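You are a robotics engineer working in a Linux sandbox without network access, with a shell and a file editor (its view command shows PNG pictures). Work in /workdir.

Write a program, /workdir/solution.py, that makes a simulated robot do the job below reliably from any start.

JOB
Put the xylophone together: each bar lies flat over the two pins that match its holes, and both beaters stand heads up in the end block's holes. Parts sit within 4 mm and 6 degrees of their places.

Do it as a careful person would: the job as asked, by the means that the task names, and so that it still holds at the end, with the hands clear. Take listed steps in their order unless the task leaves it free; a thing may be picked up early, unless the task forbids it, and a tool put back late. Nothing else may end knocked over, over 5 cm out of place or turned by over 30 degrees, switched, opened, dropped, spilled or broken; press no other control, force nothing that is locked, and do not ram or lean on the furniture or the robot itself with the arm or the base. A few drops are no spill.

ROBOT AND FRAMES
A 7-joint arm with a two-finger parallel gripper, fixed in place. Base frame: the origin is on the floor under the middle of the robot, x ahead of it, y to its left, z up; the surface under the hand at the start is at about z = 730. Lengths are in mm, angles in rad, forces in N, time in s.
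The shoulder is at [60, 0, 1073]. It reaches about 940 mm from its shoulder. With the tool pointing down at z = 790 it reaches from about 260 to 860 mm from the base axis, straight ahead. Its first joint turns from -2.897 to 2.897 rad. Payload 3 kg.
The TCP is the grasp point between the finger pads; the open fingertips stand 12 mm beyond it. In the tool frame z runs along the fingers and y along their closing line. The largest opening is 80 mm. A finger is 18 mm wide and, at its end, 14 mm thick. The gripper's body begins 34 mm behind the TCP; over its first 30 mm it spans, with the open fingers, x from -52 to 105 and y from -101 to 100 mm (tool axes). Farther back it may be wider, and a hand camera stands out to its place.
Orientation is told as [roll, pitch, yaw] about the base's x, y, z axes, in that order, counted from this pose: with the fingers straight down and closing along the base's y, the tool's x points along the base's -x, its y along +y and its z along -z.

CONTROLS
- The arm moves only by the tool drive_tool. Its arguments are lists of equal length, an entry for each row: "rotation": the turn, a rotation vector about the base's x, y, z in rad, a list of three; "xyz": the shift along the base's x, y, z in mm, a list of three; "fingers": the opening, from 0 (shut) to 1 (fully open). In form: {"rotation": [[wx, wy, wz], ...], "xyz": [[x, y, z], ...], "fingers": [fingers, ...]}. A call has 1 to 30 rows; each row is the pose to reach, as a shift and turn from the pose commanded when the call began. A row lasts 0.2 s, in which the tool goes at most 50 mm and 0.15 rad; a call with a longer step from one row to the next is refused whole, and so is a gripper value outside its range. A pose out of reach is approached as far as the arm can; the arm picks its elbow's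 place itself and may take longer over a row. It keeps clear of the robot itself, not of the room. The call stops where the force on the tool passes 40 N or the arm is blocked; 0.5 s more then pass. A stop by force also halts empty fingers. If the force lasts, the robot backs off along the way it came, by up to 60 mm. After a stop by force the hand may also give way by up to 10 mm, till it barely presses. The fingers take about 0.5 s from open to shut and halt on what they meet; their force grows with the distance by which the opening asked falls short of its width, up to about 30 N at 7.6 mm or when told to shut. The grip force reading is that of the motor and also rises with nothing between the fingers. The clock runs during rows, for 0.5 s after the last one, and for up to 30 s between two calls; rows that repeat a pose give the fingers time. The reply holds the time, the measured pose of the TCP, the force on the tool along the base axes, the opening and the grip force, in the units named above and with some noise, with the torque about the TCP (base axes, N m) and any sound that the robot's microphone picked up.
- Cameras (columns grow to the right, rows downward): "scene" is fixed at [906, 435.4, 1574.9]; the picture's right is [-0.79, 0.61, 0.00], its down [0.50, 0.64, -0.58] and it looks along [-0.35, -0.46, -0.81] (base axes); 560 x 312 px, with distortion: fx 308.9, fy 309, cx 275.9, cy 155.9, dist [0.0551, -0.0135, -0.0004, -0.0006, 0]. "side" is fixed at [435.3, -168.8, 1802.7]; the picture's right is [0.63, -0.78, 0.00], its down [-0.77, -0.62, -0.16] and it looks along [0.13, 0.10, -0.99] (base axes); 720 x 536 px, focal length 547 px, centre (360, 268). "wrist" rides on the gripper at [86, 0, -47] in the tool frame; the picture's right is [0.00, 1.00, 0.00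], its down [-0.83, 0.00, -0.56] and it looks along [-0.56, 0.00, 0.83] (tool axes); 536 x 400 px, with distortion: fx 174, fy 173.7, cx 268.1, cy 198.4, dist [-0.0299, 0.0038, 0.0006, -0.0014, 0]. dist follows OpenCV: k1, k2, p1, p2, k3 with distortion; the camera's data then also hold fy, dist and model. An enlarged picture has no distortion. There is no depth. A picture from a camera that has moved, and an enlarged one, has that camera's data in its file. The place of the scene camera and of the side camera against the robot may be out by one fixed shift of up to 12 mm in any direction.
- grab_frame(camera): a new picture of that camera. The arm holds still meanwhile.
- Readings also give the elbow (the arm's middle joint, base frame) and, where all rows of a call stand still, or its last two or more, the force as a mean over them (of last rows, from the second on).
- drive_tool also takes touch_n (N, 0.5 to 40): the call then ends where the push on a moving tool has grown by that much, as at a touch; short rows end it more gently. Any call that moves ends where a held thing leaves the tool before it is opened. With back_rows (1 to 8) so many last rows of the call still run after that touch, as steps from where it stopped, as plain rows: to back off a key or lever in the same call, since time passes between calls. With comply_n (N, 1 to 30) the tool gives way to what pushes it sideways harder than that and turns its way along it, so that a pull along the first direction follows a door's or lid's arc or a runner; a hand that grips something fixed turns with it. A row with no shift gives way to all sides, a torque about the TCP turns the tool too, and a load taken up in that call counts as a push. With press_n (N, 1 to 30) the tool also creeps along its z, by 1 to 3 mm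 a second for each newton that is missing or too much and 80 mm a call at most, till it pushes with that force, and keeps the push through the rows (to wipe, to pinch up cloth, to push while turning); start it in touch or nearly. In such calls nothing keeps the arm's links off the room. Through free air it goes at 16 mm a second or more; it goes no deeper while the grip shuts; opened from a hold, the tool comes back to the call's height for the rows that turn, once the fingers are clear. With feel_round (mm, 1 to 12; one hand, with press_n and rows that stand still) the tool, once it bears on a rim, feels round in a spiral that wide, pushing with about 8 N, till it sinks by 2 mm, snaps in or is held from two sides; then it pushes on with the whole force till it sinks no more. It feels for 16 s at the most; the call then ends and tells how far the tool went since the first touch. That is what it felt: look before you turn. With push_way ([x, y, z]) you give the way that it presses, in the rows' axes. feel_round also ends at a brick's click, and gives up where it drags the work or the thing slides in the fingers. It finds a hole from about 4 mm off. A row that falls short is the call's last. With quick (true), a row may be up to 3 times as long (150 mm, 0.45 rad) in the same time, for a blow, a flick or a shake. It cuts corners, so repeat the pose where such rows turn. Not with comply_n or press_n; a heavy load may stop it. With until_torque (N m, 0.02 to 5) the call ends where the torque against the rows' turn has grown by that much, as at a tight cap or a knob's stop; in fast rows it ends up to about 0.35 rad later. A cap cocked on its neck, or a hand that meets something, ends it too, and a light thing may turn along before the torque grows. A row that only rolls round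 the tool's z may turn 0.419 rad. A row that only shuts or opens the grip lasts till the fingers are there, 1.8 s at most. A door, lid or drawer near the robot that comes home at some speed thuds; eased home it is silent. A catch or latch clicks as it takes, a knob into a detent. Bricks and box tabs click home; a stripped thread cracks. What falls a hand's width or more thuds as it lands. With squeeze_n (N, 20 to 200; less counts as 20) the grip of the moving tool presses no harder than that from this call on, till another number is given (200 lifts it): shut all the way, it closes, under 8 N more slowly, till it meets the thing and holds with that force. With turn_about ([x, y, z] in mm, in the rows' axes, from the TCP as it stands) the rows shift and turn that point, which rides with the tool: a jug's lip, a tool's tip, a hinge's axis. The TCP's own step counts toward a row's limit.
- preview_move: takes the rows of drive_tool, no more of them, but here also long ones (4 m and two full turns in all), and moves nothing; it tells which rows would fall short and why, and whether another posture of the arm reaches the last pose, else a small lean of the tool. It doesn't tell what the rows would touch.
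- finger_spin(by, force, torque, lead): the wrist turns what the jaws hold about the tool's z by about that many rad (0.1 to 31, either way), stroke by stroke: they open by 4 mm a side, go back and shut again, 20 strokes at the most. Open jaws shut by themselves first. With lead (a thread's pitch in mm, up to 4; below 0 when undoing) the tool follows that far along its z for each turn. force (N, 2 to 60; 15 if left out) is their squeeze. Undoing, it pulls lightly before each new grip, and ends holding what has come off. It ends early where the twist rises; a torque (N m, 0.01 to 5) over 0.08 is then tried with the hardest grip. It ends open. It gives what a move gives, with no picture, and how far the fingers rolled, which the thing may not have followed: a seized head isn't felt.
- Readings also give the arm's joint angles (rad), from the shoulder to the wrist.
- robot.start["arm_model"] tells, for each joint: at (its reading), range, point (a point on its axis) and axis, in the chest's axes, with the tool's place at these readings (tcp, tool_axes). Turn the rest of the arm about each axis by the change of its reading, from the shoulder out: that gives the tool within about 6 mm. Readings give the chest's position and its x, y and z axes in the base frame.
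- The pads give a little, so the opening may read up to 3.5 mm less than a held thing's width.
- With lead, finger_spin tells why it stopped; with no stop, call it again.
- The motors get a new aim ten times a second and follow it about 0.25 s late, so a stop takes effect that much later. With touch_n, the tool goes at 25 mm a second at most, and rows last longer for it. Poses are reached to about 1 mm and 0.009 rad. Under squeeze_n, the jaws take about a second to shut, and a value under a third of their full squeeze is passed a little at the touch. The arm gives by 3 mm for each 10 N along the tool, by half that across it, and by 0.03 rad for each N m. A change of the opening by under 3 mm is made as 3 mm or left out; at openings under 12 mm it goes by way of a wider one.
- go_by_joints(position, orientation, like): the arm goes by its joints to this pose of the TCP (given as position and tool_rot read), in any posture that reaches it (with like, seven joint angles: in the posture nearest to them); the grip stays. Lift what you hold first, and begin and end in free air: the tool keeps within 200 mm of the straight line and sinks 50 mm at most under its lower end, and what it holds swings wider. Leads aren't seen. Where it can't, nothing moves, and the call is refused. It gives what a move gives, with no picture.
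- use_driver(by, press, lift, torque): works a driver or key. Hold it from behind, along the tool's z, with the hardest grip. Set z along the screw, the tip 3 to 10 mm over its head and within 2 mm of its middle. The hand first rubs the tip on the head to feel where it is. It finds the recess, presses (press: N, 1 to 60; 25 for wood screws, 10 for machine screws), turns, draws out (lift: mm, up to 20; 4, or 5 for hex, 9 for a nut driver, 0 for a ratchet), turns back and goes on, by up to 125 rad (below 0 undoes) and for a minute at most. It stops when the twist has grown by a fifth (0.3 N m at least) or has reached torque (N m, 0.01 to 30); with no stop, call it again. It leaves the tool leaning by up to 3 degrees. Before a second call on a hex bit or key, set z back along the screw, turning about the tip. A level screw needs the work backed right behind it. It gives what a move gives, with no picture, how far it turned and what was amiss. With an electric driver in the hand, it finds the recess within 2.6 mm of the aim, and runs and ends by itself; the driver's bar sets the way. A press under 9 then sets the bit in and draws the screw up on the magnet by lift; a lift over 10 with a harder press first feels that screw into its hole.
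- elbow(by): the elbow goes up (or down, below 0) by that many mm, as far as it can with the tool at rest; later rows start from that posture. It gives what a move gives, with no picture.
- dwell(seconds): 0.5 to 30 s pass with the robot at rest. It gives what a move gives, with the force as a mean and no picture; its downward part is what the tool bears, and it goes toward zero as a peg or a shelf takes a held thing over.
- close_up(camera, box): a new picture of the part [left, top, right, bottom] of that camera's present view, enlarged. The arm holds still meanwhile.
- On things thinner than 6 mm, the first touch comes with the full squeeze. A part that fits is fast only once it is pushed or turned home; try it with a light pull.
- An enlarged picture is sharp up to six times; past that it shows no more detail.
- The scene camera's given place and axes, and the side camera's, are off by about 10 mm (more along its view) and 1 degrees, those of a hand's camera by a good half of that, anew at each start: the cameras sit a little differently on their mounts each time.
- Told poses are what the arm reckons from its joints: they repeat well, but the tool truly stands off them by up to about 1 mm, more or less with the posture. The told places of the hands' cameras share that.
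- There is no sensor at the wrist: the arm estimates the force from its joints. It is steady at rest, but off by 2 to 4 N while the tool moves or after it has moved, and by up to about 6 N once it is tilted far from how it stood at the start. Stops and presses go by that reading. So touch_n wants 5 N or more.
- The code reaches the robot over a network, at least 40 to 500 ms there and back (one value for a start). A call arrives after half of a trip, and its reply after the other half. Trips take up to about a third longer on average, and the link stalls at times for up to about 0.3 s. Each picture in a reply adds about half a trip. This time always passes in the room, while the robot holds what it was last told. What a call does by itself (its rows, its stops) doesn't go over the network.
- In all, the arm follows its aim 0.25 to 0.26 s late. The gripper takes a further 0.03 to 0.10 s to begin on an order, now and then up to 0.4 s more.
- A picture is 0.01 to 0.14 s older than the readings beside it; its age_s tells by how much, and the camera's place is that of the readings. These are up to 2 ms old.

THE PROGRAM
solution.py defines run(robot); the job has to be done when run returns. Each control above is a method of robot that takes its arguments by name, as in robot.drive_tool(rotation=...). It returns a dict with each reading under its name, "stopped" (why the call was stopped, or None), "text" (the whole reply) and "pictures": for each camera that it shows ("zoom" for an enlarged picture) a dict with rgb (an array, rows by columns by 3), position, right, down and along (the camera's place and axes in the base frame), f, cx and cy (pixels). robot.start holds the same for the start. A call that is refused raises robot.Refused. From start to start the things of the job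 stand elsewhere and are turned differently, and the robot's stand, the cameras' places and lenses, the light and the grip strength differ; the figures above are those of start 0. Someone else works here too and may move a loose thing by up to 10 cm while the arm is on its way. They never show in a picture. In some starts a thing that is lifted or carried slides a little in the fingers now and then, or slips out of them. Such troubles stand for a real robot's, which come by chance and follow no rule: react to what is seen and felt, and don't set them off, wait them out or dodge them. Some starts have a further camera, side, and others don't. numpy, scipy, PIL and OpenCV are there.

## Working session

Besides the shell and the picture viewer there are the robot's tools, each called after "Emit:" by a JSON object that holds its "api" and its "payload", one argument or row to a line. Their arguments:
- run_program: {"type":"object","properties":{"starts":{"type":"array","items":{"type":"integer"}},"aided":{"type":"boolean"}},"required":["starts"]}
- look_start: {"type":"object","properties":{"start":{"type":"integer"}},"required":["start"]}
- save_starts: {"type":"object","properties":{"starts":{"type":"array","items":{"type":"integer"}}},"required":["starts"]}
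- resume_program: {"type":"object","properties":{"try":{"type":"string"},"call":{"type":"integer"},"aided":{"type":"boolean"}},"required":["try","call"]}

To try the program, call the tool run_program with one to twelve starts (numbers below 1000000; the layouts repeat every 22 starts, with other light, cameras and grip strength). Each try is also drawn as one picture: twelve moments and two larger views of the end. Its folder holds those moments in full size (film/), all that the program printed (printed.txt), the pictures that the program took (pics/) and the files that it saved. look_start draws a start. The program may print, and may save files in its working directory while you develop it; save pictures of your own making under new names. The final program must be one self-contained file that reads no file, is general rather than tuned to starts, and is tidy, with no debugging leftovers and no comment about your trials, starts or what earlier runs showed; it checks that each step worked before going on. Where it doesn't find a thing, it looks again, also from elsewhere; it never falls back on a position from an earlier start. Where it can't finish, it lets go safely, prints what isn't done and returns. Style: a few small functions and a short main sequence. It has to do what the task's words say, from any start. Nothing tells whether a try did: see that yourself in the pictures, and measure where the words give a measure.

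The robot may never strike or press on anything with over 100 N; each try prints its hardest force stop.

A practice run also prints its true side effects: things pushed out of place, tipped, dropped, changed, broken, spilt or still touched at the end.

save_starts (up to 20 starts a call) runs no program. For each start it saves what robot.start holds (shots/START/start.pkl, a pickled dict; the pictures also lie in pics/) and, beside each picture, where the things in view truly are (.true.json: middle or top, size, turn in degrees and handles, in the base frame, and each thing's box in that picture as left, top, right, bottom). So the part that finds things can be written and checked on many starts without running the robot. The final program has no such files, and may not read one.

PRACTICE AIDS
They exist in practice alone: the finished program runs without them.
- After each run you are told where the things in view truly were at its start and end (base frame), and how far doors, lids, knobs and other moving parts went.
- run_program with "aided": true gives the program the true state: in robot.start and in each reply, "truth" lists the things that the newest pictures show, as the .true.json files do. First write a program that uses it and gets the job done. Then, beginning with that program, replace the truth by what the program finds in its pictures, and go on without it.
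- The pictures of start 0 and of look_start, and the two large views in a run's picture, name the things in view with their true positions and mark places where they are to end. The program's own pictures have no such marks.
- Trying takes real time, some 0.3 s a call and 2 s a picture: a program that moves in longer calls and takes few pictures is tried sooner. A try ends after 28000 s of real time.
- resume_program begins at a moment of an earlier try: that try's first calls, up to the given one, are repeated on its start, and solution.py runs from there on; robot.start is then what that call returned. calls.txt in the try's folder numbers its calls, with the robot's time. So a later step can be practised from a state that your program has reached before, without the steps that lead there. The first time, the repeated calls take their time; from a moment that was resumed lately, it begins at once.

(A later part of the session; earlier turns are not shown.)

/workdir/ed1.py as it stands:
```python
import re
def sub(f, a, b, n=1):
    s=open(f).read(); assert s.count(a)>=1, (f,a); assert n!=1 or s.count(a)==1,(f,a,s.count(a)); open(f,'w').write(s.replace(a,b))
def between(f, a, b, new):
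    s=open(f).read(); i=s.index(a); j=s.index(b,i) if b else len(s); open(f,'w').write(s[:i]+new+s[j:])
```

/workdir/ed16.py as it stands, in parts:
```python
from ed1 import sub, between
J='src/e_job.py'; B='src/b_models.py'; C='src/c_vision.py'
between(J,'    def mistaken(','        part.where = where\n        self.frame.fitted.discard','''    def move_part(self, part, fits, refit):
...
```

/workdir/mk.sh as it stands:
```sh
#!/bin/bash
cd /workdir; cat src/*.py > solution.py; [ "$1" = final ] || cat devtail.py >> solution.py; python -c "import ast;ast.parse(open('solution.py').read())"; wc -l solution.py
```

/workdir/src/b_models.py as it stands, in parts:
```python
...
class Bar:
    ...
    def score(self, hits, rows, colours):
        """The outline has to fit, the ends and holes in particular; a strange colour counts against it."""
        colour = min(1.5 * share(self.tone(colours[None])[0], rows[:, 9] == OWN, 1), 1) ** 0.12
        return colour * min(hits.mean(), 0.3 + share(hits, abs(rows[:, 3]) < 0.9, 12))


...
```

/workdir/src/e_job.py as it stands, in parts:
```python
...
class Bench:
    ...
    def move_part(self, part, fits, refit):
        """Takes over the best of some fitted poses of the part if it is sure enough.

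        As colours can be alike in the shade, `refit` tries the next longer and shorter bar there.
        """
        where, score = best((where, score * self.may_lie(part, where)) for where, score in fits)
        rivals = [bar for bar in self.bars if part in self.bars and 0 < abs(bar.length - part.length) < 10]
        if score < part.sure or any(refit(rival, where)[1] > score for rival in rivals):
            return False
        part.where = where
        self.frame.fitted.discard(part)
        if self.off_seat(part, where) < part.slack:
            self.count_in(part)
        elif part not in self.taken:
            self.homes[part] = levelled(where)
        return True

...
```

```bash
cd /workdir && cat > e1.py <<'E'
from ed1 import *
sub('src/b_models.py','"""The outline has to fit, the ends and holes in particular; a strange colour counts against it."""','"""The outline has to fit, above all its ends and holes; a strange colour counts against it."""')
sub('src/e_job.py','''        rivals = [bar for bar in self.bars if part in self.bars and 0 < abs(bar.length - part.length) < 10]
''','''        rivals = [bar for bar in self.bars
                  if part in self.bars and 0 < abs(bar.length - part.length) < 10]
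''')
E
python e1.py && ./mk.sh && cp -r src bak/src_033
```

```text
1489 solution.py
```

Emit:
{"api": "run_program", "payload": {
  "starts": [4000,4001,4002,4003,4004,4005,4006,4007,4008,4009,4010,4011]
}}

```text
start 4000: the program ran to its end; ended at 401 s after 205 calls; force stops 0; side effects: none; picture: runs/034_start4000/film.png
truly, at the start (base frame, mm): red xylophone bar middle [597.0, 315.0, 755.0], turned -90.0 degrees; orange xylophone bar middle [662.0, -275.0, 755.0], turned -90.0 degrees; yellow xylophone bar middle [727.0, 315.0, 755.0], turned -90.0 degrees; green xylophone bar middle [532.0, -275.0, 755.0], turned -90.0 degrees; teal xylophone bar middle [727.0, -275.0, 755.0], turned -90.0 degrees; blue xylophone bar middle [532.0, 315.0, 755.0], turned -90.0 degrees; purple xylophone bar middle [597.0, -275.0, 755.0], turned -90.0 degrees; pink xylophone bar middle [662.0, 315.0, 755.0], turned -90.0 degrees; xylophone beater middle [793.0, 305.0, 762.0], turned 0.0 degrees; xylophone beater middle [793.0, -265.0, 762.0], turned 180.0 degrees; xylophone frame middle [677.0, 20.0, 774.0], turned -90.0 degrees; plywood board middle [657.0, 20.0, 746.0], turned -90.0 degrees
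truly, at the end (base frame, mm): red xylophone bar middle [678.0, 157.0, 788.0], turned 180.0 degrees; orange xylophone bar middle [678.0, 119.0, 788.0], turned 0.0 degrees; yellow xylophone bar middle [677.0, 83.0, 788.0], turned 180.0 degrees; green xylophone bar middle [676.0, 46.0, 788.0], turned 0.0 degrees; teal xylophone bar middle [676.0, 10.0, 788.0], turned 0.0 degrees; blue xylophone bar middle [677.0, -29.0, 788.0], turned 180.0 degrees; purple xylophone bar middle [676.0, -65.0, 788.0], turned 0.0 degrees; pink xylophone bar middle [678.0, -103.0, 788.0], turned 180.0 degrees; xylophone beater middle [651.0, -137.0, 830.0], turned -107.0 degrees; xylophone beater middle [707.0, -135.0, 830.0], turned 41.0 degrees; xylophone frame middle [677.0, 20.0, 774.0], turned -90.0 degrees; plywood board middle [657.0, 20.0, 746.0], turned -90.0 degrees; red t-shirt middle [969.0, -267.0, 761.0], its own corners (two of the hem, then the upper outer ends) [[946.0, -296.0, 731.0], [954.0, -233.0, 731.0], [945.0, -180.0, 731.0], [1007.0, -306.0, 731.0]], the middle of its top edge [981.0, -246.0, 788.0], 20% lying open; folded blue t-shirt middle [963.0, -514.0, 761.0], turned -89.0 degrees; folded yellow t-shirt middle [965.0, -519.0, 740.0], turned -91.0 degrees
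truly, parts that move: top right linen drawer slides from 0 (shut) to 304 (open) mm: 0 at the start, 0 to 0 on the way, 0 at the end
the xylophone is together

start 4001: the program ran to its end; ended at 727 s after 341 calls; force stops 0; side effects: none; picture: runs/034_start4001/film.png
truly, at the start (base frame, mm): red xylophone bar middle [547.0, 315.0, 755.0], turned -90.0 degrees; orange xylophone bar middle [612.0, -275.0, 755.0], turned -90.0 degrees; yellow xylophone bar middle [677.0, 315.0, 755.0], turned -90.0 degrees; green xylophone bar middle [482.0, -275.0, 755.0], turned -90.0 degrees; teal xylophone bar middle [677.0, -275.0, 755.0], turned -90.0 degrees; blue xylophone bar middle [482.0, 315.0, 755.0], turned -90.0 degrees; purple xylophone bar middle [547.0, -275.0, 755.0], turned -90.0 degrees; pink xylophone bar middle [612.0, 315.0, 755.0], turned -90.0 degrees; xylophone beater middle [743.0, 305.0, 762.0], turned 0.0 degrees; xylophone beater middle [743.0, -265.0, 762.0], turned 180.0 degrees; xylophone frame middle [627.0, 20.0, 774.0], turned -90.0 degrees; plywood board middle [607.0, 20.0, 746.0], turned -90.0 degrees
truly, at the end (base frame, mm): red xylophone bar middle [628.0, 154.0, 788.0], turned 180.0 degrees; orange xylophone bar middle [628.0, 116.0, 788.0], turned -1.0 degrees; yellow xylophone bar middle [627.0, 79.0, 788.0], turned 179.0 degrees; green xylophone bar middle [627.0, 41.0, 788.0], turned -1.0 degrees; teal xylophone bar middle [626.0, 6.0, 788.0], turned 0.0 degrees; blue xylophone bar middle [625.0, -31.0, 788.0], turned 179.0 degrees; purple xylophone bar middle [626.0, -69.0, 788.0], turned -1.0 degrees; pink xylophone bar middle [625.0, -106.0, 788.0], turned 179.0 degrees; xylophone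 beater middle [599.0, -140.0, 830.0], turned -113.0 degrees; xylophone beater middle [654.0, -141.0, 830.0], turned 10.0 degrees; xylophone frame middle [626.0, 16.0, 774.0], turned -91.0 degrees; plywood board middle [607.0, 20.0, 746.0], turned -90.0 degrees; red t-shirt middle [919.0, -267.0, 761.0], its own corners (two of the hem, then the upper outer ends) [[896.0, -296.0, 731.0], [904.0, -233.0, 731.0], [895.0, -180.0, 731.0], [957.0, -306.0, 731.0]], the middle of its top edge [931.0, -246.0, 788.0], 20% lying open; folded blue t-shirt middle [904.0, -520.0, 761.0], turned -88.0 degrees; folded yellow t-shirt middle [908.0, -524.0, 740.0], turned -89.0 degrees
truly, parts that move: top right linen drawer slides from 0 (shut) to 304 (open) mm: 0 at the start, 0 to 0 on the way, 0 at the end
beater: the fingers do not get hold of it
beater: the fingers do not get hold of it
beater: the fingers do not get hold of it
beater: the fingers do not get hold of it
beater: the fingers do not get hold of it
beater: the fingers do not get hold of it
beater: the fingers do not get hold of it
the xylophone is together

start 4002: the program ran to its end; ended at 499 s after 218 calls; force stops 0; side effects: none; picture: runs/034_start4002/film.png
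truly, at the start (base frame, mm): red xylophone bar middle [597.0, 265.0, 755.0], turned -90.0 degrees; orange xylophone bar middle [662.0, -325.0, 755.0], turned -90.0 degrees; yellow xylophone bar middle [727.0, 265.0, 755.0], turned -90.0 degrees; green xylophone bar middle [532.0, -325.0, 755.0], turned -90.0 degrees; teal xylophone bar middle [727.0, -325.0, 755.0], turned -90.0 degrees; blue xylophone bar middle [532.0, 265.0, 755.0], turned -90.0 degrees; purple xylophone bar middle [597.0, -325.0, 755.0], turned -90.0 degrees; pink xylophone bar middle [662.0, 265.0, 755.0], turned -90.0 degrees; xylophone beater middle [793.0, 255.0, 762.0], turned 0.0 degrees; xylophone beater middle [793.0, -315.0, 762.0], turned 180.0 degrees
truly, at the end (base frame, mm): red xylophone bar middle [677.0, 107.0, 788.0], turned 180.0 degrees; orange xylophone bar middle [677.0, 70.0, 788.0], turned 0.0 degrees; yellow xylophone bar middle [677.0, 34.0, 788.0], turned -180.0 degrees; green xylophone bar middle [677.0, -4.0, 788.0], turned 0.0 degrees; teal xylophone bar middle [677.0, -40.0, 788.0], turned 0.0 degrees; blue xylophone bar middle [677.0, -78.0, 788.0], turned -180.0 degrees; purple xylophone bar middle [676.0, -114.0, 788.0], turned 0.0 degrees; pink xylophone bar middle [677.0, -152.0, 788.0], turned 180.0 degrees; xylophone beater middle [706.0, -185.0, 830.0], turned -113.0 degrees; xylophone beater middle [648.0, -186.0, 830.0], turned 36.0 degrees; xylophone frame middle [677.0, -30.0, 774.0], turned -90.0 degrees; plywood board middle [657.0, -30.0, 746.0], turned -90.0 degrees; red t-shirt middle [969.0, -317.0, 761.0], its own corners (two of the hem, then the upper outer ends) [[946.0, -346.0, 731.0], [954.0, -282.0, 731.0], [945.0, -230.0, 731.0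], [1007.0, -356.0, 731.0]], the middle of its top edge [981.0, -295.0, 788.0], 20% lying open
truly, parts that move: top right linen drawer slides from 0 (shut) to 304 (open) mm: 0 at the start, 0 to 0 on the way, 0 at the end
the xylophone is together

start 4003: the program ran to its end; ended at 483 s after 233 calls; force stops 0; side effects: none; picture: runs/034_start4003/film.png
truly, at the start (base frame, mm): red xylophone bar middle [547.0, 115.0, 755.0], turned -90.0 degrees; orange xylophone bar middle [612.0, -475.0, 755.0], turned -90.0 degrees; yellow xylophone bar middle [677.0, 115.0, 755.0], turned -90.0 degrees; green xylophone bar middle [482.0, -475.0, 755.0], turned -90.0 degrees; teal xylophone bar middle [677.0, -475.0, 755.0], turned -90.0 degrees; blue xylophone bar middle [482.0, 115.0, 755.0], turned -90.0 degrees; purple xylophone bar middle [547.0, -475.0, 755.0], turned -90.0 degrees; pink xylophone bar middle [612.0, 115.0, 755.0], turned -90.0 degrees; xylophone beater middle [743.0, 105.0, 762.0], turned 0.0 degrees; xylophone beater middle [743.0, -465.0, 762.0], turned 180.0 degrees
truly, at the end (base frame, mm): red xylophone bar middle [627.0, -44.0, 788.0], turned 180.0 degrees; orange xylophone bar middle [628.0, -81.0, 788.0], turned 0.0 degrees; yellow xylophone bar middle [628.0, -117.0, 788.0], turned -180.0 degrees; green xylophone bar middle [628.0, -153.0, 788.0], turned 0.0 degrees; teal xylophone bar middle [627.0, -191.0, 788.0], turned 0.0 degrees; blue xylophone bar middle [627.0, -228.0, 788.0], turned 180.0 degrees; purple xylophone bar middle [627.0, -265.0, 788.0], turned 0.0 degrees; pink xylophone bar middle [627.0, -302.0, 788.0], turned 180.0 degrees; xylophone beater middle [654.0, -337.0,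 830.0], turned -114.0 degrees; xylophone beater middle [600.0, -338.0, 830.0], turned 29.0 degrees; xylophone frame middle [627.0, -180.0, 774.0], turned -90.0 degrees; plywood board middle [607.0, -180.0, 746.0], turned -90.0 degrees; red t-shirt middle [919.0, -467.0, 761.0], its own corners (two of the hem, then the upper outer ends) [[896.0, -496.0, 731.0], [904.0, -433.0, 731.0], [895.0, -380.0, 731.0], [957.0, -506.0, 731.0]], the middle of its top edge [931.0, -446.0, 788.0], 20% lying open
truly, parts that move: top right linen drawer slides from 0 (shut) to 304 (open) mm: 0 at the start, 0 to 0 on the way, 0 at the end
the xylophone is together

start 4004: the program ran to its end; ended at 462 s after 218 calls; force stops 0; side effects: none; picture: runs/034_start4004/film.png
truly, at the start (base frame, mm): red xylophone bar middle [597.0, 215.0, 755.0], turned -90.0 degrees; orange xylophone bar middle [662.0, -375.0, 755.0], turned -90.0 degrees; yellow xylophone bar middle [727.0, 215.0, 755.0], turned -90.0 degrees; green xylophone bar middle [532.0, -375.0, 755.0], turned -90.0 degrees; teal xylophone bar middle [727.0, -375.0, 755.0], turned -90.0 degrees; blue xylophone bar middle [532.0, 215.0, 755.0], turned -90.0 degrees; purple xylophone bar middle [597.0, -375.0, 755.0], turned -90.0 degrees; pink xylophone bar middle [662.0, 215.0, 755.0], turned -90.0 degrees; xylophone beater middle [793.0, 205.0, 762.0], turned 0.0 degrees; xylophone beater middle [793.0, -365.0, 762.0], turned 180.0 degrees
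truly, at the end (base frame, mm): red xylophone bar middle [677.0, 57.0, 788.0], turned 180.0 degrees; orange xylophone bar middle [678.0, 20.0, 788.0], turned 0.0 degrees; yellow xylophone bar middle [677.0, -17.0, 788.0], turned -180.0 degrees; green xylophone bar middle [677.0, -53.0, 788.0], turned 0.0 degrees; teal xylophone bar middle [677.0, -90.0, 788.0], turned 0.0 degrees; blue xylophone bar middle [677.0, -127.0, 788.0], turned 180.0 degrees; purple xylophone bar middle [677.0, -165.0, 788.0], turned 0.0 degrees; pink xylophone bar middle [677.0, -201.0, 788.0], turned 180.0 degrees; xylophone beater middle [705.0, -237.0, 830.0], turned -110.0 degrees; xylophone beater middle [650.0, -237.0, 830.0], turned 29.0 degrees; xylophone frame middle [677.0, -80.0, 774.0], turned -90.0 degrees; plywood board middle [657.0, -80.0, 746.0], turned -90.0 degrees; red t-shirt middle [969.0, -367.0, 761.0], its own corners (two of the hem, then the upper outer ends) [[946.0, -396.0, 731.0], [954.0, -332.0, 731.0], [945.0, -280.0, 731.0], [1007.0, -406.0, 731.0]], the middle of its top edge [981.0, -345.0, 788.0], 20% lying open
truly, parts that move: top right linen drawer slides from 0 (shut) to 304 (open) mm: 0 at the start, 0 to 0 on the way, 0 at the end
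the xylophone is together

start 4005: the program ran to its end; ended at 461 s after 227 calls; force stops 0; side effects: none; picture: runs/034_start4005/film.png
truly, at the start (base frame, mm): red xylophone bar middle [547.0, 265.0, 755.0], turned -90.0 degrees; orange xylophone bar middle [612.0, -325.0, 755.0], turned -90.0 degrees; yellow xylophone bar middle [677.0, 265.0, 755.0], turned -90.0 degrees; green xylophone bar middle [482.0, -325.0, 755.0], turned -90.0 degrees; teal xylophone bar middle [677.0, -325.0, 755.0], turned -90.0 degrees; blue xylophone bar middle [482.0, 265.0, 755.0], turned -90.0 degrees; purple xylophone bar middle [547.0, -325.0, 755.0], turned -90.0 degrees; pink xylophone bar middle [612.0, 265.0, 755.0], turned -90.0 degrees; xylophone beater middle [743.0, 255.0, 762.0], turned 0.0 degrees; xylophone beater middle [743.0, -315.0, 762.0], turned 180.0 degrees; xylophone frame middle [627.0, -30.0, 774.0], turned -90.0 degrees; plywood board middle [607.0, -30.0, 746.0], turned -90.0 degrees
truly, at the end (base frame, mm): red xylophone bar middle [628.0, 107.0, 788.0], turned 180.0 degrees; orange xylophone bar middle [627.0, 69.0, 788.0], turned 0.0 degrees; yellow xylophone bar middle [627.0, 33.0, 788.0], turned -180.0 degrees; green xylophone bar middle [627.0, -2.0, 788.0], turned 0.0 degrees; teal xylophone bar middle [627.0, -41.0, 788.0], turned 0.0 degrees; blue xylophone bar middle [627.0, -77.0, 788.0], turned -180.0 degrees; purple xylophone bar middle [627.0, -115.0, 788.0], turned 0.0 degrees; pink xylophone bar middle [627.0, -151.0, 788.0], turned -180.0 degrees; xylophone beater middle [658.0, -187.0, 830.0], turned -111.0 degrees; xylophone beater middle [599.0, -188.0, 830.0], turned 42.0 degrees;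 xylophone frame middle [627.0, -30.0, 774.0], turned -90.0 degrees; plywood board middle [607.0, -30.0, 746.0], turned -90.0 degrees; red t-shirt middle [919.0, -317.0, 761.0], its own corners (two of the hem, then the upper outer ends) [[896.0, -346.0, 731.0], [904.0, -283.0, 731.0], [895.0, -230.0, 731.0], [957.0, -356.0, 731.0]], the middle of its top edge [931.0, -296.0, 788.0], 20% lying open; folded blue t-shirt middle [907.0, -535.0, 761.0], turned -91.0 degrees; folded yellow t-shirt middle [909.0, -540.0, 740.0], turned -92.0 degrees
truly, parts that move: top right linen drawer slides from 0 (shut) to 304 (open) mm: 0 at the start, 0 to 0 on the way, 0 at the end
the xylophone is together

start 4006: the program ran to its end; ended at 665 s after 249 calls; force stops 0; side effects: none; picture: runs/034_start4006/film.png
truly, at the start (base frame, mm): red xylophone bar middle [597.0, 315.0, 755.0], turned -90.0 degrees; orange xylophone bar middle [662.0, -275.0, 755.0], turned -90.0 degrees; yellow xylophone bar middle [727.0, 315.0, 755.0], turned -90.0 degrees; green xylophone bar middle [532.0, -275.0, 755.0], turned -90.0 degrees; teal xylophone bar middle [727.0, -275.0, 755.0], turned -90.0 degrees; blue xylophone bar middle [532.0, 315.0, 755.0], turned -90.0 degrees; purple xylophone bar middle [597.0, -275.0, 755.0], turned -90.0 degrees; pink xylophone bar middle [662.0, 315.0, 755.0], turned -90.0 degrees; xylophone beater middle [793.0, 305.0, 762.0], turned 0.0 degrees; xylophone beater middle [793.0, -265.0, 762.0], turned 180.0 degrees; xylophone frame middle [677.0, 20.0, 774.0], turned -90.0 degrees; plywood board middle [657.0, 20.0, 746.0], turned -90.0 degrees
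truly, at the end (base frame, mm): red xylophone bar middle [678.0, 157.0, 788.0], turned -180.0 degrees; orange xylophone bar middle [678.0, 119.0, 788.0], turned 0.0 degrees; yellow xylophone bar middle [677.0, 83.0, 788.0], turned 180.0 degrees; green xylophone bar middle [677.0, 46.0, 788.0], turned 0.0 degrees; teal xylophone bar middle [677.0, 10.0, 788.0], turned 0.0 degrees; blue xylophone bar middle [677.0, -28.0, 788.0], turned 180.0 degrees; purple xylophone bar middle [677.0, -65.0, 788.0], turned 0.0 degrees; pink xylophone bar middle [677.0, -103.0, 788.0], turned 180.0 degrees; xylophone beater middle [650.0, -139.0, 830.0], turned -101.0 degrees; xylophone beater middle [704.0, -138.0, 830.0], turned 42.0 degrees; xylophone frame middle [677.0, 20.0, 774.0], turned -90.0 degrees; plywood board middle [657.0, 20.0, 746.0], turned -90.0 degrees; red t-shirt middle [969.0, -267.0, 761.0], its own corners (two of the hem, then the upper outer ends) [[946.0, -296.0, 731.0], [954.0, -233.0, 731.0], [945.0, -180.0, 731.0], [1007.0, -306.0, 731.0]], the middle of its top edge [981.0, -246.0, 788.0], 20% lying open
truly, parts that move: top right linen drawer slides from 0 (shut) to 304 (open) mm: 0 at the start, 0 to 0 on the way, 0 at the end
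pink bar: stopped in row 4: the held thing left the tool; the commanded pose is now the measured one
the xylophone is together

start 4007: the program ran to its end; ended at 563 s after 226 calls; force stops 0; side effects: none; picture: runs/034_start4007/film.png
truly, at the start (base frame, mm): red xylophone bar middle [597.0, 265.0, 755.0], turned -90.0 degrees; orange xylophone bar middle [662.0, -325.0, 755.0], turned -90.0 degrees; yellow xylophone bar middle [727.0, 265.0, 755.0], turned -90.0 degrees; green xylophone bar middle [532.0, -325.0, 755.0], turned -90.0 degrees; teal xylophone bar middle [727.0, -325.0, 755.0], turned -90.0 degrees; blue xylophone bar middle [532.0, 265.0, 755.0], turned -90.0 degrees; purple xylophone bar middle [597.0, -325.0, 755.0], turned -90.0 degrees; pink xylophone bar middle [662.0, 265.0, 755.0], turned -90.0 degrees; xylophone beater middle [793.0, 255.0, 762.0], turned 0.0 degrees; xylophone beater middle [793.0, -315.0, 762.0], turned 180.0 degrees; xylophone frame middle [677.0, -30.0, 774.0], turned -90.0 degrees; plywood board middle [657.0, -30.0, 746.0], turned -90.0 degrees
truly, at the end (base frame, mm): red xylophone bar middle [677.0, 107.0, 788.0], turned 180.0 degrees; orange xylophone bar middle [677.0, 70.0, 788.0], turned 0.0 degrees; yellow xylophone bar middle [677.0, 34.0, 788.0], turned 180.0 degrees; green xylophone bar middle [677.0, -3.0, 788.0], turned 0.0 degrees; teal xylophone bar middle [677.0, -40.0, 788.0], turned 0.0 degrees; blue xylophone bar middle [676.0, -78.0, 788.0], turned 180.0 degrees; purple xylophone bar middle [676.0, -115.0, 788.0], turned 0.0 degrees; pink xylophone bar middle [677.0, -151.0, 788.0], turned 180.0 degrees; xylophone beater middle [707.0, -189.0, 830.0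], turned -112.0 degrees; xylophone beater middle [648.0, -187.0, 830.0], turned 33.0 degrees; xylophone frame middle [677.0, -30.0, 774.0], turned -90.0 degrees; plywood board middle [657.0, -30.0, 746.0], turned -90.0 degrees
truly, parts that move: top right linen drawer slides from 0 (shut) to 304 (open) mm: 0 at the start, 0 to 0 on the way, 0 at the end
the xylophone is together

start 4008: the program ran to its end; ended at 603 s after 240 calls; force stops 0; side effects: none; picture: runs/034_start4008/film.png
truly, at the start (base frame, mm): red xylophone bar middle [597.0, 215.0, 755.0], turned -90.0 degrees; orange xylophone bar middle [662.0, -375.0, 755.0], turned -90.0 degrees; yellow xylophone bar middle [727.0, 215.0, 755.0], turned -90.0 degrees; green xylophone bar middle [532.0, -375.0, 755.0], turned -90.0 degrees; teal xylophone bar middle [727.0, -375.0, 755.0], turned -90.0 degrees; blue xylophone bar middle [532.0, 215.0, 755.0], turned -90.0 degrees; purple xylophone bar middle [597.0, -375.0, 755.0], turned -90.0 degrees; pink xylophone bar middle [662.0, 215.0, 755.0], turned -90.0 degrees; xylophone beater middle [793.0, 205.0, 762.0], turned 0.0 degrees; xylophone beater middle [793.0, -365.0, 762.0], turned 180.0 degrees
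truly, at the end (base frame, mm): red xylophone bar middle [677.0, 57.0, 788.0], turned 180.0 degrees; orange xylophone bar middle [677.0, 21.0, 788.0], turned 0.0 degrees; yellow xylophone bar middle [677.0, -17.0, 788.0], turned -180.0 degrees; green xylophone bar middle [677.0, -54.0, 788.0], turned 0.0 degrees; teal xylophone bar middle [677.0, -90.0, 788.0], turned 0.0 degrees; blue xylophone bar middle [676.0, -127.0, 788.0], turned -180.0 degrees; purple xylophone bar middle [676.0, -164.0, 788.0], turned 0.0 degrees; pink xylophone bar middle [677.0, -202.0, 788.0], turned 180.0 degrees; xylophone beater middle [705.0, -237.0, 830.0], turned -112.0 degrees; xylophone beater middle [647.0, -237.0, 830.0], turned 28.0 degrees; xylophone frame middle [677.0, -80.0, 774.0], turned -90.0 degrees; plywood board middle [657.0, -80.0, 746.0], turned -90.0 degrees
truly, parts that move: top right linen drawer slides from 0 (shut) to 304 (open) mm: 0 at the start, 0 to 0 on the way, 0 at the end
the xylophone is together

start 4009: the program ran to its end; ended at 534 s after 239 calls; force stops 0; side effects: none; picture: runs/034_start4009/film.png
truly, at the start (base frame, mm): red xylophone bar middle [597.0, 165.0, 755.0], turned -90.0 degrees; orange xylophone bar middle [662.0, -425.0, 755.0], turned -90.0 degrees; yellow xylophone bar middle [727.0, 165.0, 755.0], turned -90.0 degrees; green xylophone bar middle [532.0, -425.0, 755.0], turned -90.0 degrees; teal xylophone bar middle [727.0, -425.0, 755.0], turned -90.0 degrees; blue xylophone bar middle [532.0, 165.0, 755.0], turned -90.0 degrees; purple xylophone bar middle [597.0, -425.0, 755.0], turned -90.0 degrees; pink xylophone bar middle [662.0, 165.0, 755.0], turned -90.0 degrees; xylophone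 beater middle [793.0, 155.0, 762.0], turned 0.0 degrees; xylophone beater middle [793.0, -415.0, 762.0], turned 180.0 degrees; xylophone frame middle [677.0, -130.0, 774.0], turned -90.0 degrees; plywood board middle [657.0, -130.0, 746.0], turned -90.0 degrees
truly, at the end (base frame, mm): red xylophone bar middle [677.0, 7.0, 788.0], turned 180.0 degrees; orange xylophone bar middle [678.0, -30.0, 788.0], turned 0.0 degrees; yellow xylophone bar middle [677.0, -67.0, 788.0], turned -180.0 degrees; green xylophone bar middle [678.0, -104.0, 788.0], turned 0.0 degrees; teal xylophone bar middle [677.0, -141.0, 788.0], turned 0.0 degrees; blue xylophone bar middle [677.0, -179.0, 788.0], turned -180.0 degrees; purple xylophone bar middle [678.0, -215.0, 788.0], turned 0.0 degrees; pink xylophone bar middle [677.0, -251.0, 788.0], turned 180.0 degrees; xylophone beater middle [705.0, -284.0, 830.0], turned -112.0 degrees; xylophone beater middle [650.0, -287.0, 830.0], turned 26.0 degrees; xylophone frame middle [678.0, -130.0, 774.0], turned -90.0 degrees; plywood board middle [658.0, -130.0, 746.0], turned -90.0 degrees
truly, parts that move: top right linen drawer slides from 0 (shut) to 304 (open) mm: 0 at the start, 0 to 0 on the way, 0 at the end
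beater: the fingers do not get hold of it
the xylophone is together

start 4010: the program ran to its end; ended at 450 s after 207 calls; force stops 0; side effects: none; picture: runs/034_start4010/film.png
truly, at the start (base frame, mm): red xylophone bar middle [270.0, 645.0, 755.0], turned -45.0 degrees; orange xylophone bar middle [733.0, 274.0, 755.0], turned -45.0 degrees; yellow xylophone bar middle [362.0, 737.0, 755.0], turned -45.0 degrees; green xylophone bar middle [641.0, 182.0, 755.0], turned -45.0 degrees; teal xylophone bar middle [779.0, 320.0, 755.0], turned -45.0 degrees; blue xylophone bar middle [224.0, 599.0, 755.0], turned -45.0 degrees; purple xylophone bar middle [687.0, 228.0, 755.0], turned -45.0 degrees; pink xylophone bar middle [316.0, 691.0, 755.0], turned -45.0 degrees; xylophone beater middle [416.0, 776.0, 762.0], turned 45.0 degrees; xylophone beater middle [818.0, 373.0, 762.0], turned -135.0 degrees; xylophone frame middle [535.0, 493.0, 774.0], turned -45.0 degrees; plywood board middle [521.0, 479.0, 746.0], turned -45.0 degrees
truly, at the end (base frame, mm): red xylophone bar middle [438.0, 590.0, 788.0], turned -135.0 degrees; orange xylophone bar middle [463.0, 564.0, 788.0], turned 45.0 degrees; yellow xylophone bar middle [491.0, 537.0, 788.0], turned -135.0 degrees; green xylophone bar middle [517.0, 510.0, 788.0], turned 45.0 degrees; teal xylophone bar middle [541.0, 485.0, 788.0], turned 45.0 degrees; blue xylophone bar middle [567.0, 460.0, 788.0], turned -135.0 degrees; purple xylophone bar middle [594.0, 432.0, 788.0], turned 45.0 degrees; pink xylophone bar middle [621.0, 406.0, 788.0], turned -135.0 degrees; xylophone beater middle [625.0, 361.0, 830.0], turned -43.0 degrees; xylophone beater middle [668.0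, 400.0, 830.0], turned 62.0 degrees; xylophone frame middle [534.0, 492.0, 774.0], turned -45.0 degrees; plywood board middle [521.0, 479.0, 746.0], turned -45.0 degrees; red t-shirt middle [945.0, 496.0, 761.0], its own corners (two of the hem, then the upper outer ends) [[949.0, 460.0, 731.0], [909.0, 510.0, 731.0], [866.0, 541.0, 731.0], [999.0, 496.0, 731.0]], the middle of its top edge [938.0, 521.0, 788.0], 20% lying open; folded blue t-shirt middle [1088.0, 329.0, 761.0], turned -45.0 degrees; folded yellow t-shirt middle [1093.0, 327.0, 740.0], turned -46.0 degrees
truly, parts that move: top right linen drawer slides from 0 (shut) to 304 (open) mm: 0 at the start, 0 to 0 on the way, 0 at the end
the xylophone is together

start 4011: the program ran to its end; ended at 458 s after 220 calls; force stops 0; side effects: none; picture: runs/034_start4011/film.png
truly, at the start (base frame, mm): red xylophone bar middle [270.0, 645.0, 755.0], turned -45.0 degrees; orange xylophone bar middle [733.0, 274.0, 755.0], turned -45.0 degrees; yellow xylophone bar middle [362.0, 737.0, 755.0], turned -45.0 degrees; green xylophone bar middle [641.0, 182.0, 755.0], turned -45.0 degrees; teal xylophone bar middle [779.0, 320.0, 755.0], turned -45.0 degrees; blue xylophone bar middle [224.0, 599.0, 755.0], turned -45.0 degrees; purple xylophone bar middle [687.0, 228.0, 755.0], turned -45.0 degrees; pink xylophone bar middle [316.0, 691.0, 755.0], turned -45.0 degrees; xylophone beater middle [416.0, 776.0, 762.0], turned 45.0 degrees; xylophone beater middle [818.0, 373.0, 762.0], turned -135.0 degrees
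truly, at the end (base frame, mm): red xylophone bar middle [439.0, 591.0, 788.0], turned -135.0 degrees; orange xylophone bar middle [465.0, 564.0, 788.0], turned 45.0 degrees; yellow xylophone bar middle [490.0, 539.0, 788.0], turned -135.0 degrees; green xylophone bar middle [516.0, 512.0, 788.0], turned 45.0 degrees; teal xylophone bar middle [543.0, 485.0, 788.0], turned 45.0 degrees; blue xylophone bar middle [569.0, 460.0, 788.0], turned -135.0 degrees; purple xylophone bar middle [595.0, 433.0, 788.0], turned 45.0 degrees; pink xylophone bar middle [622.0, 407.0, 788.0], turned -135.0 degrees; xylophone beater middle [628.0, 361.0, 830.0], turned -48.0 degrees; xylophone beater middle [668.0, 404.0, 830.0], turned 64.0 degrees; xylophone frame middle [535.0, 493.0, 774.0], turned -45.0 degrees; plywood board middle [521.0, 479.0, 746.0], turned -45.0 degrees; red t-shirt middle [945.0, 496.0, 761.0], its own corners (two of the hem, then the upper outer ends) [[949.0, 460.0, 731.0], [909.0, 510.0, 731.0], [866.0, 541.0, 731.0], [999.0, 496.0, 731.0]], the middle of its top edge [938.0, 521.0, 788.0], 20% lying open; folded blue t-shirt middle [1113.0, 311.0, 761.0], turned -43.0 degrees; folded yellow t-shirt middle [1119.0, 311.0, 740.0], turned -44.0 degrees
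truly, parts that move: top right linen drawer slides from 0 (shut) to 304 (open) mm: 0 at the start, 0 to 0 on the way, 0 at the end
the xylophone is together
```

```bash
cd /workdir && grep -n '!!' runs/034_start4001/trace.txt runs/034_start4009/trace.txt | cut -c1-120; n=$(grep -n -m1 '!! beater' runs/034_start4001/trace.txt | cut -d: -f1); sed -n "$((n-32)),$((n+30))p" runs/034_start4001/trace.txt | cut -c1-215
```

```text
runs/034_start4001/trace.txt:290:!! beater: the fingers do not get hold of it
runs/034_start4001/trace.txt:302:!! beater: the fingers do not get hold of it
runs/034_start4001/trace.txt:314:!! beater: the fingers do not get hold of it
runs/034_start4001/trace.txt:326:!! beater: the fingers do not get hold of it
runs/034_start4001/trace.txt:338:!! beater: the fingers do not get hold of it
runs/034_start4001/trace.txt:350:!! beater: the fingers do not get hold of it
runs/034_start4001/trace.txt:362:!! beater: the fingers do not get hold of it
runs/034_start4001/trace.txt:498:!! the xylophone is together
runs/034_start4009/trace.txt:287:!! beater: the fingers do not get hold of it
runs/034_start4009/trace.txt:354:!! the xylophone is together
176 drive_tool feel_to<take_hold<take_hold 14 t 425.1 [656.3, -135.6, 845.9] [-0.9, 0.2, -1.9] w 21.6 q [-0.2, 0.9, -0.4, 1.9, 1.8, 1.8, 0.5]  
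177 drive_tool grip<take_hold<take_hold 3 t 426.7 [656.3, -135.6, 846.0] [-0.9, 0.2, -1.9] w 6.5 q [-0.2, 0.9, -0.4, 1.9, 1.8, 1.8, 0.5]  
    HOLD -15.0 0.0 0.0 0.0 0.0 0.0
178 drive_tool move<straighten<check 3 t 428.0 [655.6, -134.9, 849.1] [-0.8, 0.6, -2.4] w 6.5 q [-0.2, 0.8, -0.4, 1.9, 1.8, 1.8, 0.5]  
179 look straighten<check<fit_part 161
    see_in_hand beater 0.77 [654.2 -137.0 834.8 146.6 89.9 0.1] moved [0.7 0.0 -2.5 0.0 0.2 -0.0] hand -14.3 0.0 -2.5 0.0 0.2 -0.0
180 drive_tool move<sink_beater<straighten 2 t 429.6 [656.9, -133.7, 847.6] [-0.6, -1.5, -3.0] w 6.5 q [-0.2, 0.8, -0.4, 1.9, 1.8, 1.8, 0.5]  
181 drive_tool feel_to<sink_beater<straighten 7 t 431.6 [657.4, -133.0, 845.6] [-0.1, -0.1, -1.2] w 6.5 q [-0.2, 0.8, -0.4, 1.9, 1.8, 1.8, 0.5] stopped in row 6: the force on the tool changed by as much as was asked
182 drive_tool grip<let_go<sink_beater 3 t 433.1 [657.5, -133.1, 845.6] [0.0, 0.2, -1.7] w 21.6 q [-0.2, 0.8, -0.4, 1.9, 1.8, 1.8, 0.5]  
183 drive_tool back_off<sink_beater<straighten 5 t 434.9 [628.3, -174.3, 845.5] [0.4, 1.8, -1.2] w 21.6 q [-0.3, 0.9, -0.4, 1.9, 1.7, 1.8, 0.5]  
184 dwell wait<sink_beater<straighten 0 t 438.7 [628.4, -174.1, 845.5] [0.6, 1.8, -1.3] w 21.6 q [-0.3, 0.9, -0.4, 1.9, 1.7, 1.8, 0.5]  
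185 drive_tool move<travel<straighten 4 t 440.8 [627.4, -176.7, 845.8] [0.4, 1.6, -2.0] w 21.6 q [-0.3, 0.9, -0.4, 1.9, 1.7, 1.8, 0.5]  
186 look see_in_seat<straighten<check 369
    see_in_seat beater 0.97 [653.2 -137.1 831.7 -134.8 85.0 0.9] moved [0.1 -0.0 1.4 -0.0 -1.2 -0.0] 
    GRASP -15.0 0.0 0.0 0.0 0.0 -0.0 lean [0.57, 0.82, 0.0] open 22
187 drive_tool feel_to<take_hold<take_hold 14 t 445.0 [655.7, -134.6, 845.8] [-0.7, 1.0, -1.1] w 21.6 q [-0.2, 0.8, -0.4, 1.9, 1.8, 1.8, 0.5]  
188 drive_tool grip<take_hold<take_hold 3 t 446.6 [655.7, -134.8, 845.8] [-0.2, 1.0, -0.6] w 7.1 q [-0.2, 0.8, -0.4, 1.9, 1.8, 1.8, 0.5]  
    HOLD -15.0 0.0 0.0 0.0 0.0 0.0
189 drive_tool move<straighten<check 3 t 447.9 [655.5, -134.7, 848.4] [0.4, 1.1, -0.8] w 7.1 q [-0.2, 0.8, -0.4, 1.9, 1.8, 1.8, 0.5]  
190 look straighten<check<fit_part 161
    see_in_hand beater 0.76 [653.4 -137.8 834.1 -107.4 89.3 -0.2] moved [0.7 0.0 -3.7 0.0 -0.6 0.0] hand -14.3 0.0 -3.7 0.0 -0.6 0.0
191 drive_tool move<sink_beater<straighten 2 t 449.5 [657.3, -132.7, 848.3] [-1.1, -1.0, -0.3] w 7.1 q [-0.2, 0.8, -0.4, 1.9, 1.8, 1.7, 0.5]  
192 drive_tool feel_to<sink_beater<straighten 7 t 451.4 [658.0, -131.8, 845.7] [-0.2, 0.9, 0.1] w 6.9 q [-0.2, 0.8, -0.4, 1.9, 1.8, 1.7, 0.5] stopped in row 6: the force on the tool changed by as much as was asked; 
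193 drive_tool grip<let_go<sink_beater 3 t 453.0 [658.0, -131.8, 845.7] [0.2, 1.2, -0.4] w 22.1 q [-0.2, 0.8, -0.4, 1.9, 1.8, 1.7, 0.5]  
194 drive_tool back_off<sink_beater<straighten 5 t 454.8 [629.8, -173.3, 845.8] [0.5, 1.5, -0.7] w 22.1 q [-0.3, 0.8, -0.4, 1.9, 1.7, 1.8, 0.5]  
195 dwell wait<sink_beater<straighten 0 t 458.5 [630.0, -173.3, 845.8] [0.3, 1.6, -0.9] w 22.1 q [-0.3, 0.8, -0.4, 1.9, 1.7, 1.8, 0.5]  
196 drive_tool move<travel<straighten 4 t 460.6 [627.3, -176.6, 846.0] [0.7, 0.5, -0.3] w 22.1 q [-0.3, 0.8, -0.4, 1.9, 1.7, 1.8, 0.5]  
197 look see_in_seat<straighten<check 369
    see_in_seat beater 0.97 [652.0 -139.2 831.5 -133.9 85.9 0.6] moved [0.0 -0.0 -0.3 0.0 0.3 -0.0] 
    GRASP -15.0 0.0 0.0 0.0 0.0 -0.0 lean [0.57, 0.82, 0.0] open 22
198 drive_tool feel_to<take_hold<take_hold 14 t 464.9 [655.7, -134.3, 845.6] [0.2, -0.3, -0.1] w 22.1 q [-0.3, 0.8, -0.3, 1.9, 1.8, 1.7, 0.5]  
199 drive_tool grip<take_hold<take_hold 3 t 466.4 [655.7, -134.4, 845.6] [0.4, 0.8, -0.1] w 0.0 q [-0.3, 0.8, -0.3, 1.9, 1.8, 1.7, 0.5]  
!! beater: the fingers do not get hold of it
200 drive_tool grip<recover<fit_part 3 t 468.0 [655.7, -134.3, 845.6] [0.3, 0.4, -0.3] w 14.1 q [-0.3, 0.8, -0.3, 1.9, 1.8, 1.7, 0.5]  
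201 drive_tool back_off<recover<fit_part 5 t 469.8 [626.8, -176.1, 845.7] [1.5, 0.8, -1.6] w 14.1 q [-0.3, 0.8, -0.4, 1.9, 1.7, 1.8, 0.5]  
202 dwell wait<recover<fit_part 0 t 472.5 [626.9, -176.0, 845.7] [1.3, 0.8, -1.7] w 14.1 q [-0.3, 0.8, -0.4, 1.9, 1.7, 1.8, 0.5]  
203 look see_in_seat<check<fit_part 369
    see_in_seat beater 0.99 [650.8 -141.2 831.5 -130.6 85.2 0.5] moved [0.0 -0.0 -1.0 0.0 0.9 -0.0] 
204 drive_tool move<travel<straighten 4 t 475.3 [627.6, -175.8, 845.4] [0.3, 1.5, -1.3] w 22.1 q [-0.3, 0.9, -0.4, 1.9, 1.7, 1.8, 0.5]  
205 look see_in_seat<straighten<check 365
    see_in_seat beater 1.00 [651.2 -140.3 830.9 -130.8 85.2 0.5] moved [0.1 -0.1 -0.6 0.1 0.4 -0.0] 
    GRASP -15.0 0.0 0.0 0.0 0.0 -0.0 lean [0.57, 0.82, 0.0] open 22
206 drive_tool feel_to<take_hold<take_hold 14 t 479.5 [655.7, -135.7, 845.6] [-1.3, 0.5, -0.9] w 22.1 q [-0.3, 0.8, -0.3, 1.9, 1.8, 1.7, 0.5]  
207 drive_tool grip<take_hold<take_hold 3 t 481.3 [655.9, -135.3, 845.7] [-1.5, 0.4, -0.7] w 0.0 q [-0.3, 0.8, -0.3, 1.9, 1.8, 1.7, 0.5]  
!! beater: the fingers do not get hold of it
208 drive_tool grip<recover<fit_part 3 t 482.9 [655.9, -135.3, 845.7] [-1.4, 0.4, -0.7] w 14.1 q [-0.3, 0.8, -0.3, 1.9, 1.8, 1.7, 0.5]  
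209 drive_tool back_off<recover<fit_part 5 t 484.6 [627.1, -176.1, 846.1] [0.8, 0.9, -1.4] w 14.1 q [-0.3, 0.9, -0.4, 1.9, 1.7, 1.8, 0.5]  
210 dwell wait<recover<fit_part 0 t 487.4 [627.3, -176.0, 846.1] [0.8, 1.0, -1.4] w 14.1 q [-0.3, 0.9, -0.4, 1.9, 1.7, 1.8, 0.5]  
211 look see_in_seat<check<fit_part 367
    see_in_seat beater 0.96 [650.0 -143.2 831.4 -133.6 86.4 0.6] moved [0.0 0.2 -2.8 -0.2 2.4 0.0] 
212 drive_tool move<travel<straighten 4 t 490.2 [627.1, -176.0, 845.9] [0.5, -0.3, -1.1] w 22.1 q [-0.3, 0.9, -0.4, 1.9, 1.7, 1.8, 0.5]  
213 look see_in_seat<straighten<check 367
    see_in_seat beater 0.97 [649.9 -143.3 831.3 -133.5 86.4 0.5] moved [0.0 0.2 -2.8 -0.2 2.4 0.0] 
    GRASP -15.0 0.0 0.0 0.0 0.0 -0.0 lean [0.57, 0.82, 0.0] open 22
214 drive_tool feel_to<take_hold<take_hold 14 t 494.4 [655.8, -135.2, 845.8] [-0.1, 0.2, -1.0] w 22.1 q [-0.2, 0.8, -0.4, 1.9, 1.8, 1.8, 0.5]  
215 drive_tool grip<take_hold<take_hold 3 t 496.0 [655.7, -135.2, 845.7] [-0.1, 0.4, -0.9] w 0.0 q [-0.2, 0.8, -0.4, 1.9, 1.8, 1.8, 0.5]  
!! beater: the fingers do not get hold of it
216 drive_tool grip<recover<fit_part 3 t 497.6 [655.7, -135.2, 845.7] [0.0, 0.3, -0.9] w 14.1 q [-0.2, 0.8, -0.4, 1.9, 1.8, 1.8, 0.5]  
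217 drive_tool back_off<recover<fit_part 5 t 499.3 [627.4, -176.4, 846.0] [1.6, 1.6, -0.8] w 14.1 q [-0.3, 0.9, -0.4, 1.9, 1.7, 1.8, 0.5]  
218 dwell wait<recover<fit_part 0 t 502.1 [627.6, -176.5, 846.1] [1.1, 2.0, -0.8] w 14.1 q [-0.3, 0.9, -0.4, 1.9, 1.7, 1.8, 0.5]  
219 look see_in_seat<check<fit_part 367
    see_in_seat beater 0.97 [650.0 -143.0 831.3 -133.5 86.3 0.6] moved [0.0 0.2 -2.6 -0.2 2.3 0.0] 
220 drive_tool move<travel<straighten 4 t 504.9 [627.6, -176.3, 845.6] [0.0, 0.8, -0.9] w 22.1 q [-0.3, 0.9, -0.4, 1.9, 1.7, 1.8, 0.5]  
```

```bash
cd /workdir && n=$(grep -n -m1 '!! beater' runs/034_start4009/trace.txt | cut -d: -f1); sed -n "$((n-22)),$((n+14))p" runs/034_start4009/trace.txt | cut -c1-215
```

```text
    see_in_hand beater 0.86 [704.5 -289.7 832.9 -122.7 85.8 -0.2] moved [-0.2 0.4 -0.2 0.0 1.4 -0.0] hand -15.1 0.4 -1.7 0.0 -4.3 0.0
    see_in_hand beater 0.78 [703.7 -290.4 832.8 -117.7 86.7 -0.4] moved [-0.2 0.2 -0.4 0.3 -0.5 0.0] hand -15.3 0.2 -2.7 0.3 -3.4 0.0
    see_in_hand beater 0.79 [703.7 -290.4 832.8 -117.5 86.8 -0.4] moved [-0.4 0.2 2.5 0.3 -0.5 0.0] hand -15.3 0.2 -2.7 0.3 -3.3 0.0
    see_in_hand beater 0.78 [703.7 -290.4 832.8 -117.8 86.7 -0.4] moved [3.8 0.2 0.3 0.3 -3.4 0.0] hand -15.2 0.2 -2.7 0.3 -3.4 0.0
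    see_in_hand beater 0.46 [702.6 -291.1 809.4 -124.3 82.1 -0.2] moved [0.2 -0.3 -0.1 -0.0 0.5 0.0] hand -38.6 -0.3 -3.9 -0.0 -8.1 -0.0
    see_in_hand beater 0.46 [704.4 -289.2 809.1 -124.4 79.9 -0.2] moved [0.0 0.1 -1.3 0.0 1.3 -0.0] hand -38.9 0.1 -1.3 0.0 -10.2 0.0
180 drive_tool move<sink_beater<straighten 7 t 396.9 [706.2, -284.6, 848.0] [2.6, 1.7, 0.7] w 7.4 q [-0.7, 1.1, -0.1, 1.3, 1.5, 1.6, 0.7]  
181 drive_tool feel_to<sink_beater<straighten 7 t 398.9 [706.9, -285.3, 844.7] [0.2, 0.8, 1.1] w 7.2 q [-0.7, 1.1, -0.1, 1.3, 1.5, 1.6, 0.7] stopped in row 7: the force on the tool changed by as much as was asked; t
182 drive_tool grip<let_go<sink_beater 3 t 400.3 [706.9, -285.3, 844.7] [0.2, 0.3, 0.4] w 22.2 q [-0.7, 1.1, -0.1, 1.3, 1.5, 1.6, 0.7]  
183 drive_tool back_off<sink_beater<straighten 5 t 401.9 [678.3, -326.2, 847.9] [0.9, 0.9, 1.9] w 22.2 q [-0.7, 1.1, -0.1, 1.3, 1.5, 1.7, 0.7]  
184 dwell wait<sink_beater<straighten 0 t 405.5 [678.4, -326.1, 847.9] [0.8, 1.0, 1.9] w 22.2 q [-0.7, 1.1, -0.1, 1.3, 1.5, 1.7, 0.7]  
185 drive_tool move<travel<straighten 4 t 407.5 [675.6, -328.8, 844.4] [1.9, 0.4, 0.6] w 22.2 q [-0.8, 1.1, -0.1, 1.2, 1.5, 1.7, 0.7]  
186 look see_in_seat<straighten<check 349
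    see_in_seat beater 0.99 [704.5 -287.2 829.7 -123.8 88.9 -0.0] moved [-0.0 -0.2 0.8 0.3 -0.7 0.0] 
187 drive_tool move<travel<hover_over 20 t 412.5 [722.9, -367.2, 898.9] [1.8, 1.3, 1.4] w 17.3 q [-0.6, 0.9, -0.2, 1.3, 1.3, 1.3, -0.7]  
188 drive_tool move<travel<hover_over 20 t 417.1 [775.7, -408.8, 898.5] [-0.2, -0.3, 1.5] w 17.3 q [-0.4, 1.0, -0.3, 1.1, 0.9, 0.9, -2.1]  
189 drive_tool move<travel<hover_over 9 t 419.5 [791.1, -422.0, 828.5] [1.2, 0.5, 2.9] w 17.3 q [-0.4, 1.2, -0.3, 0.9, 0.7, 0.8, -2.5]  
190 look confirm<hover_over<pick_up 276
    CONF beater True 0.88 792.0 -415.8 761.2 -90.3 0.0 0.0
191 drive_tool move<pick_up<fit_part 3 t 421.1 [783.1, -414.2, 784.7] [0.5, 0.0, 1.2] w 17.3 q [-0.4, 1.3, -0.3, 0.9, 0.7, 0.8, -2.5]  
    GRASP 1.6 -0.0 1.0 0.0 0.0 20.6 lean [0.35, -0.0, -0.94] open 17
192 drive_tool feel_to<take_hold<take_hold 8 t 423.4 [793.4, -414.8, 766.7] [1.3, 0.2, 1.2] w 17.3 q [-0.4, 1.4, -0.3, 0.8, 0.7, 0.8, -2.4]  
!! beater: the fingers do not get hold of it
193 drive_tool grip<recover<fit_part 3 t 424.6 [793.4, -414.9, 766.7] [1.4, 0.2, 1.3] w 17.3 q [-0.4, 1.4, -0.3, 0.8, 0.7, 0.8, -2.4]  
194 drive_tool back_off<recover<fit_part 5 t 426.2 [773.9, -413.7, 808.8] [1.5, 0.4, 1.0] w 17.3 q [-0.4, 1.2, -0.3, 1.1, 0.7, 0.7, -2.5]  
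195 dwell wait<recover<fit_part 0 t 428.8 [773.9, -414.0, 808.6] [1.5, 0.4, 1.1] w 17.3 q [-0.4, 1.2, -0.3, 1.1, 0.7, 0.7, -2.5]  
196 drive_tool move<travel<face 19 t 433.2 [742.2, -396.0, 977.3] [1.4, -0.3, 0.6] w 17.3 q [-0.1, 1.0, -0.8, 1.0, 0.7, 1.2, -0.8]  
197 look survey<find_again<fit_part 248
198 drive_tool move<travel<face 7 t 445.3 [789.8, -399.6, 862.5] [0.9, 0.8, 2.8] w 17.3 q [-0.2, 1.2, -0.7, 0.9, 0.7, 0.9, -0.7]  
199 look look_round<<genexpr><see_part 258
200 drive_tool move<travel<face 15 t 454.2 [784.3, -413.0, 906.9] [0.9, 0.2, 2.1] w 17.3 q [-0.1, 1.2, -0.8, 0.9, 0.8, 1.0, 0.5]  
201 look look_round<<genexpr><see_part 281
202 drive_tool move<travel<face 20 t 464.1 [776.4, -394.5, 882.4] [1.9, 0.2, 1.9] w 17.3 q [-0.2, 1.1, -0.6, 1.0, 0.6, 1.0, -1.6]  
203 drive_tool move<travel<face 6 t 465.9 [773.9, -391.5, 872.7] [1.1, 0.8, 2.5] w 17.3 q [-0.2, 1.1, -0.5, 1.0, 0.6, 0.9, -2.0]  
204 look look_round<<genexpr><see_part 254
    ROUND beater True 0.60 792.7 -415.5 761.7 -90.5 0.4 0.0
205 drive_tool move<travel<pick_up 8 t 481.3 [792.1, -421.8, 827.3] [1.0, 0.4, 1.0] w 17.3 q [-0.4, 1.2, -0.3, 0.9, 0.7, 0.8, -2.4]  
```

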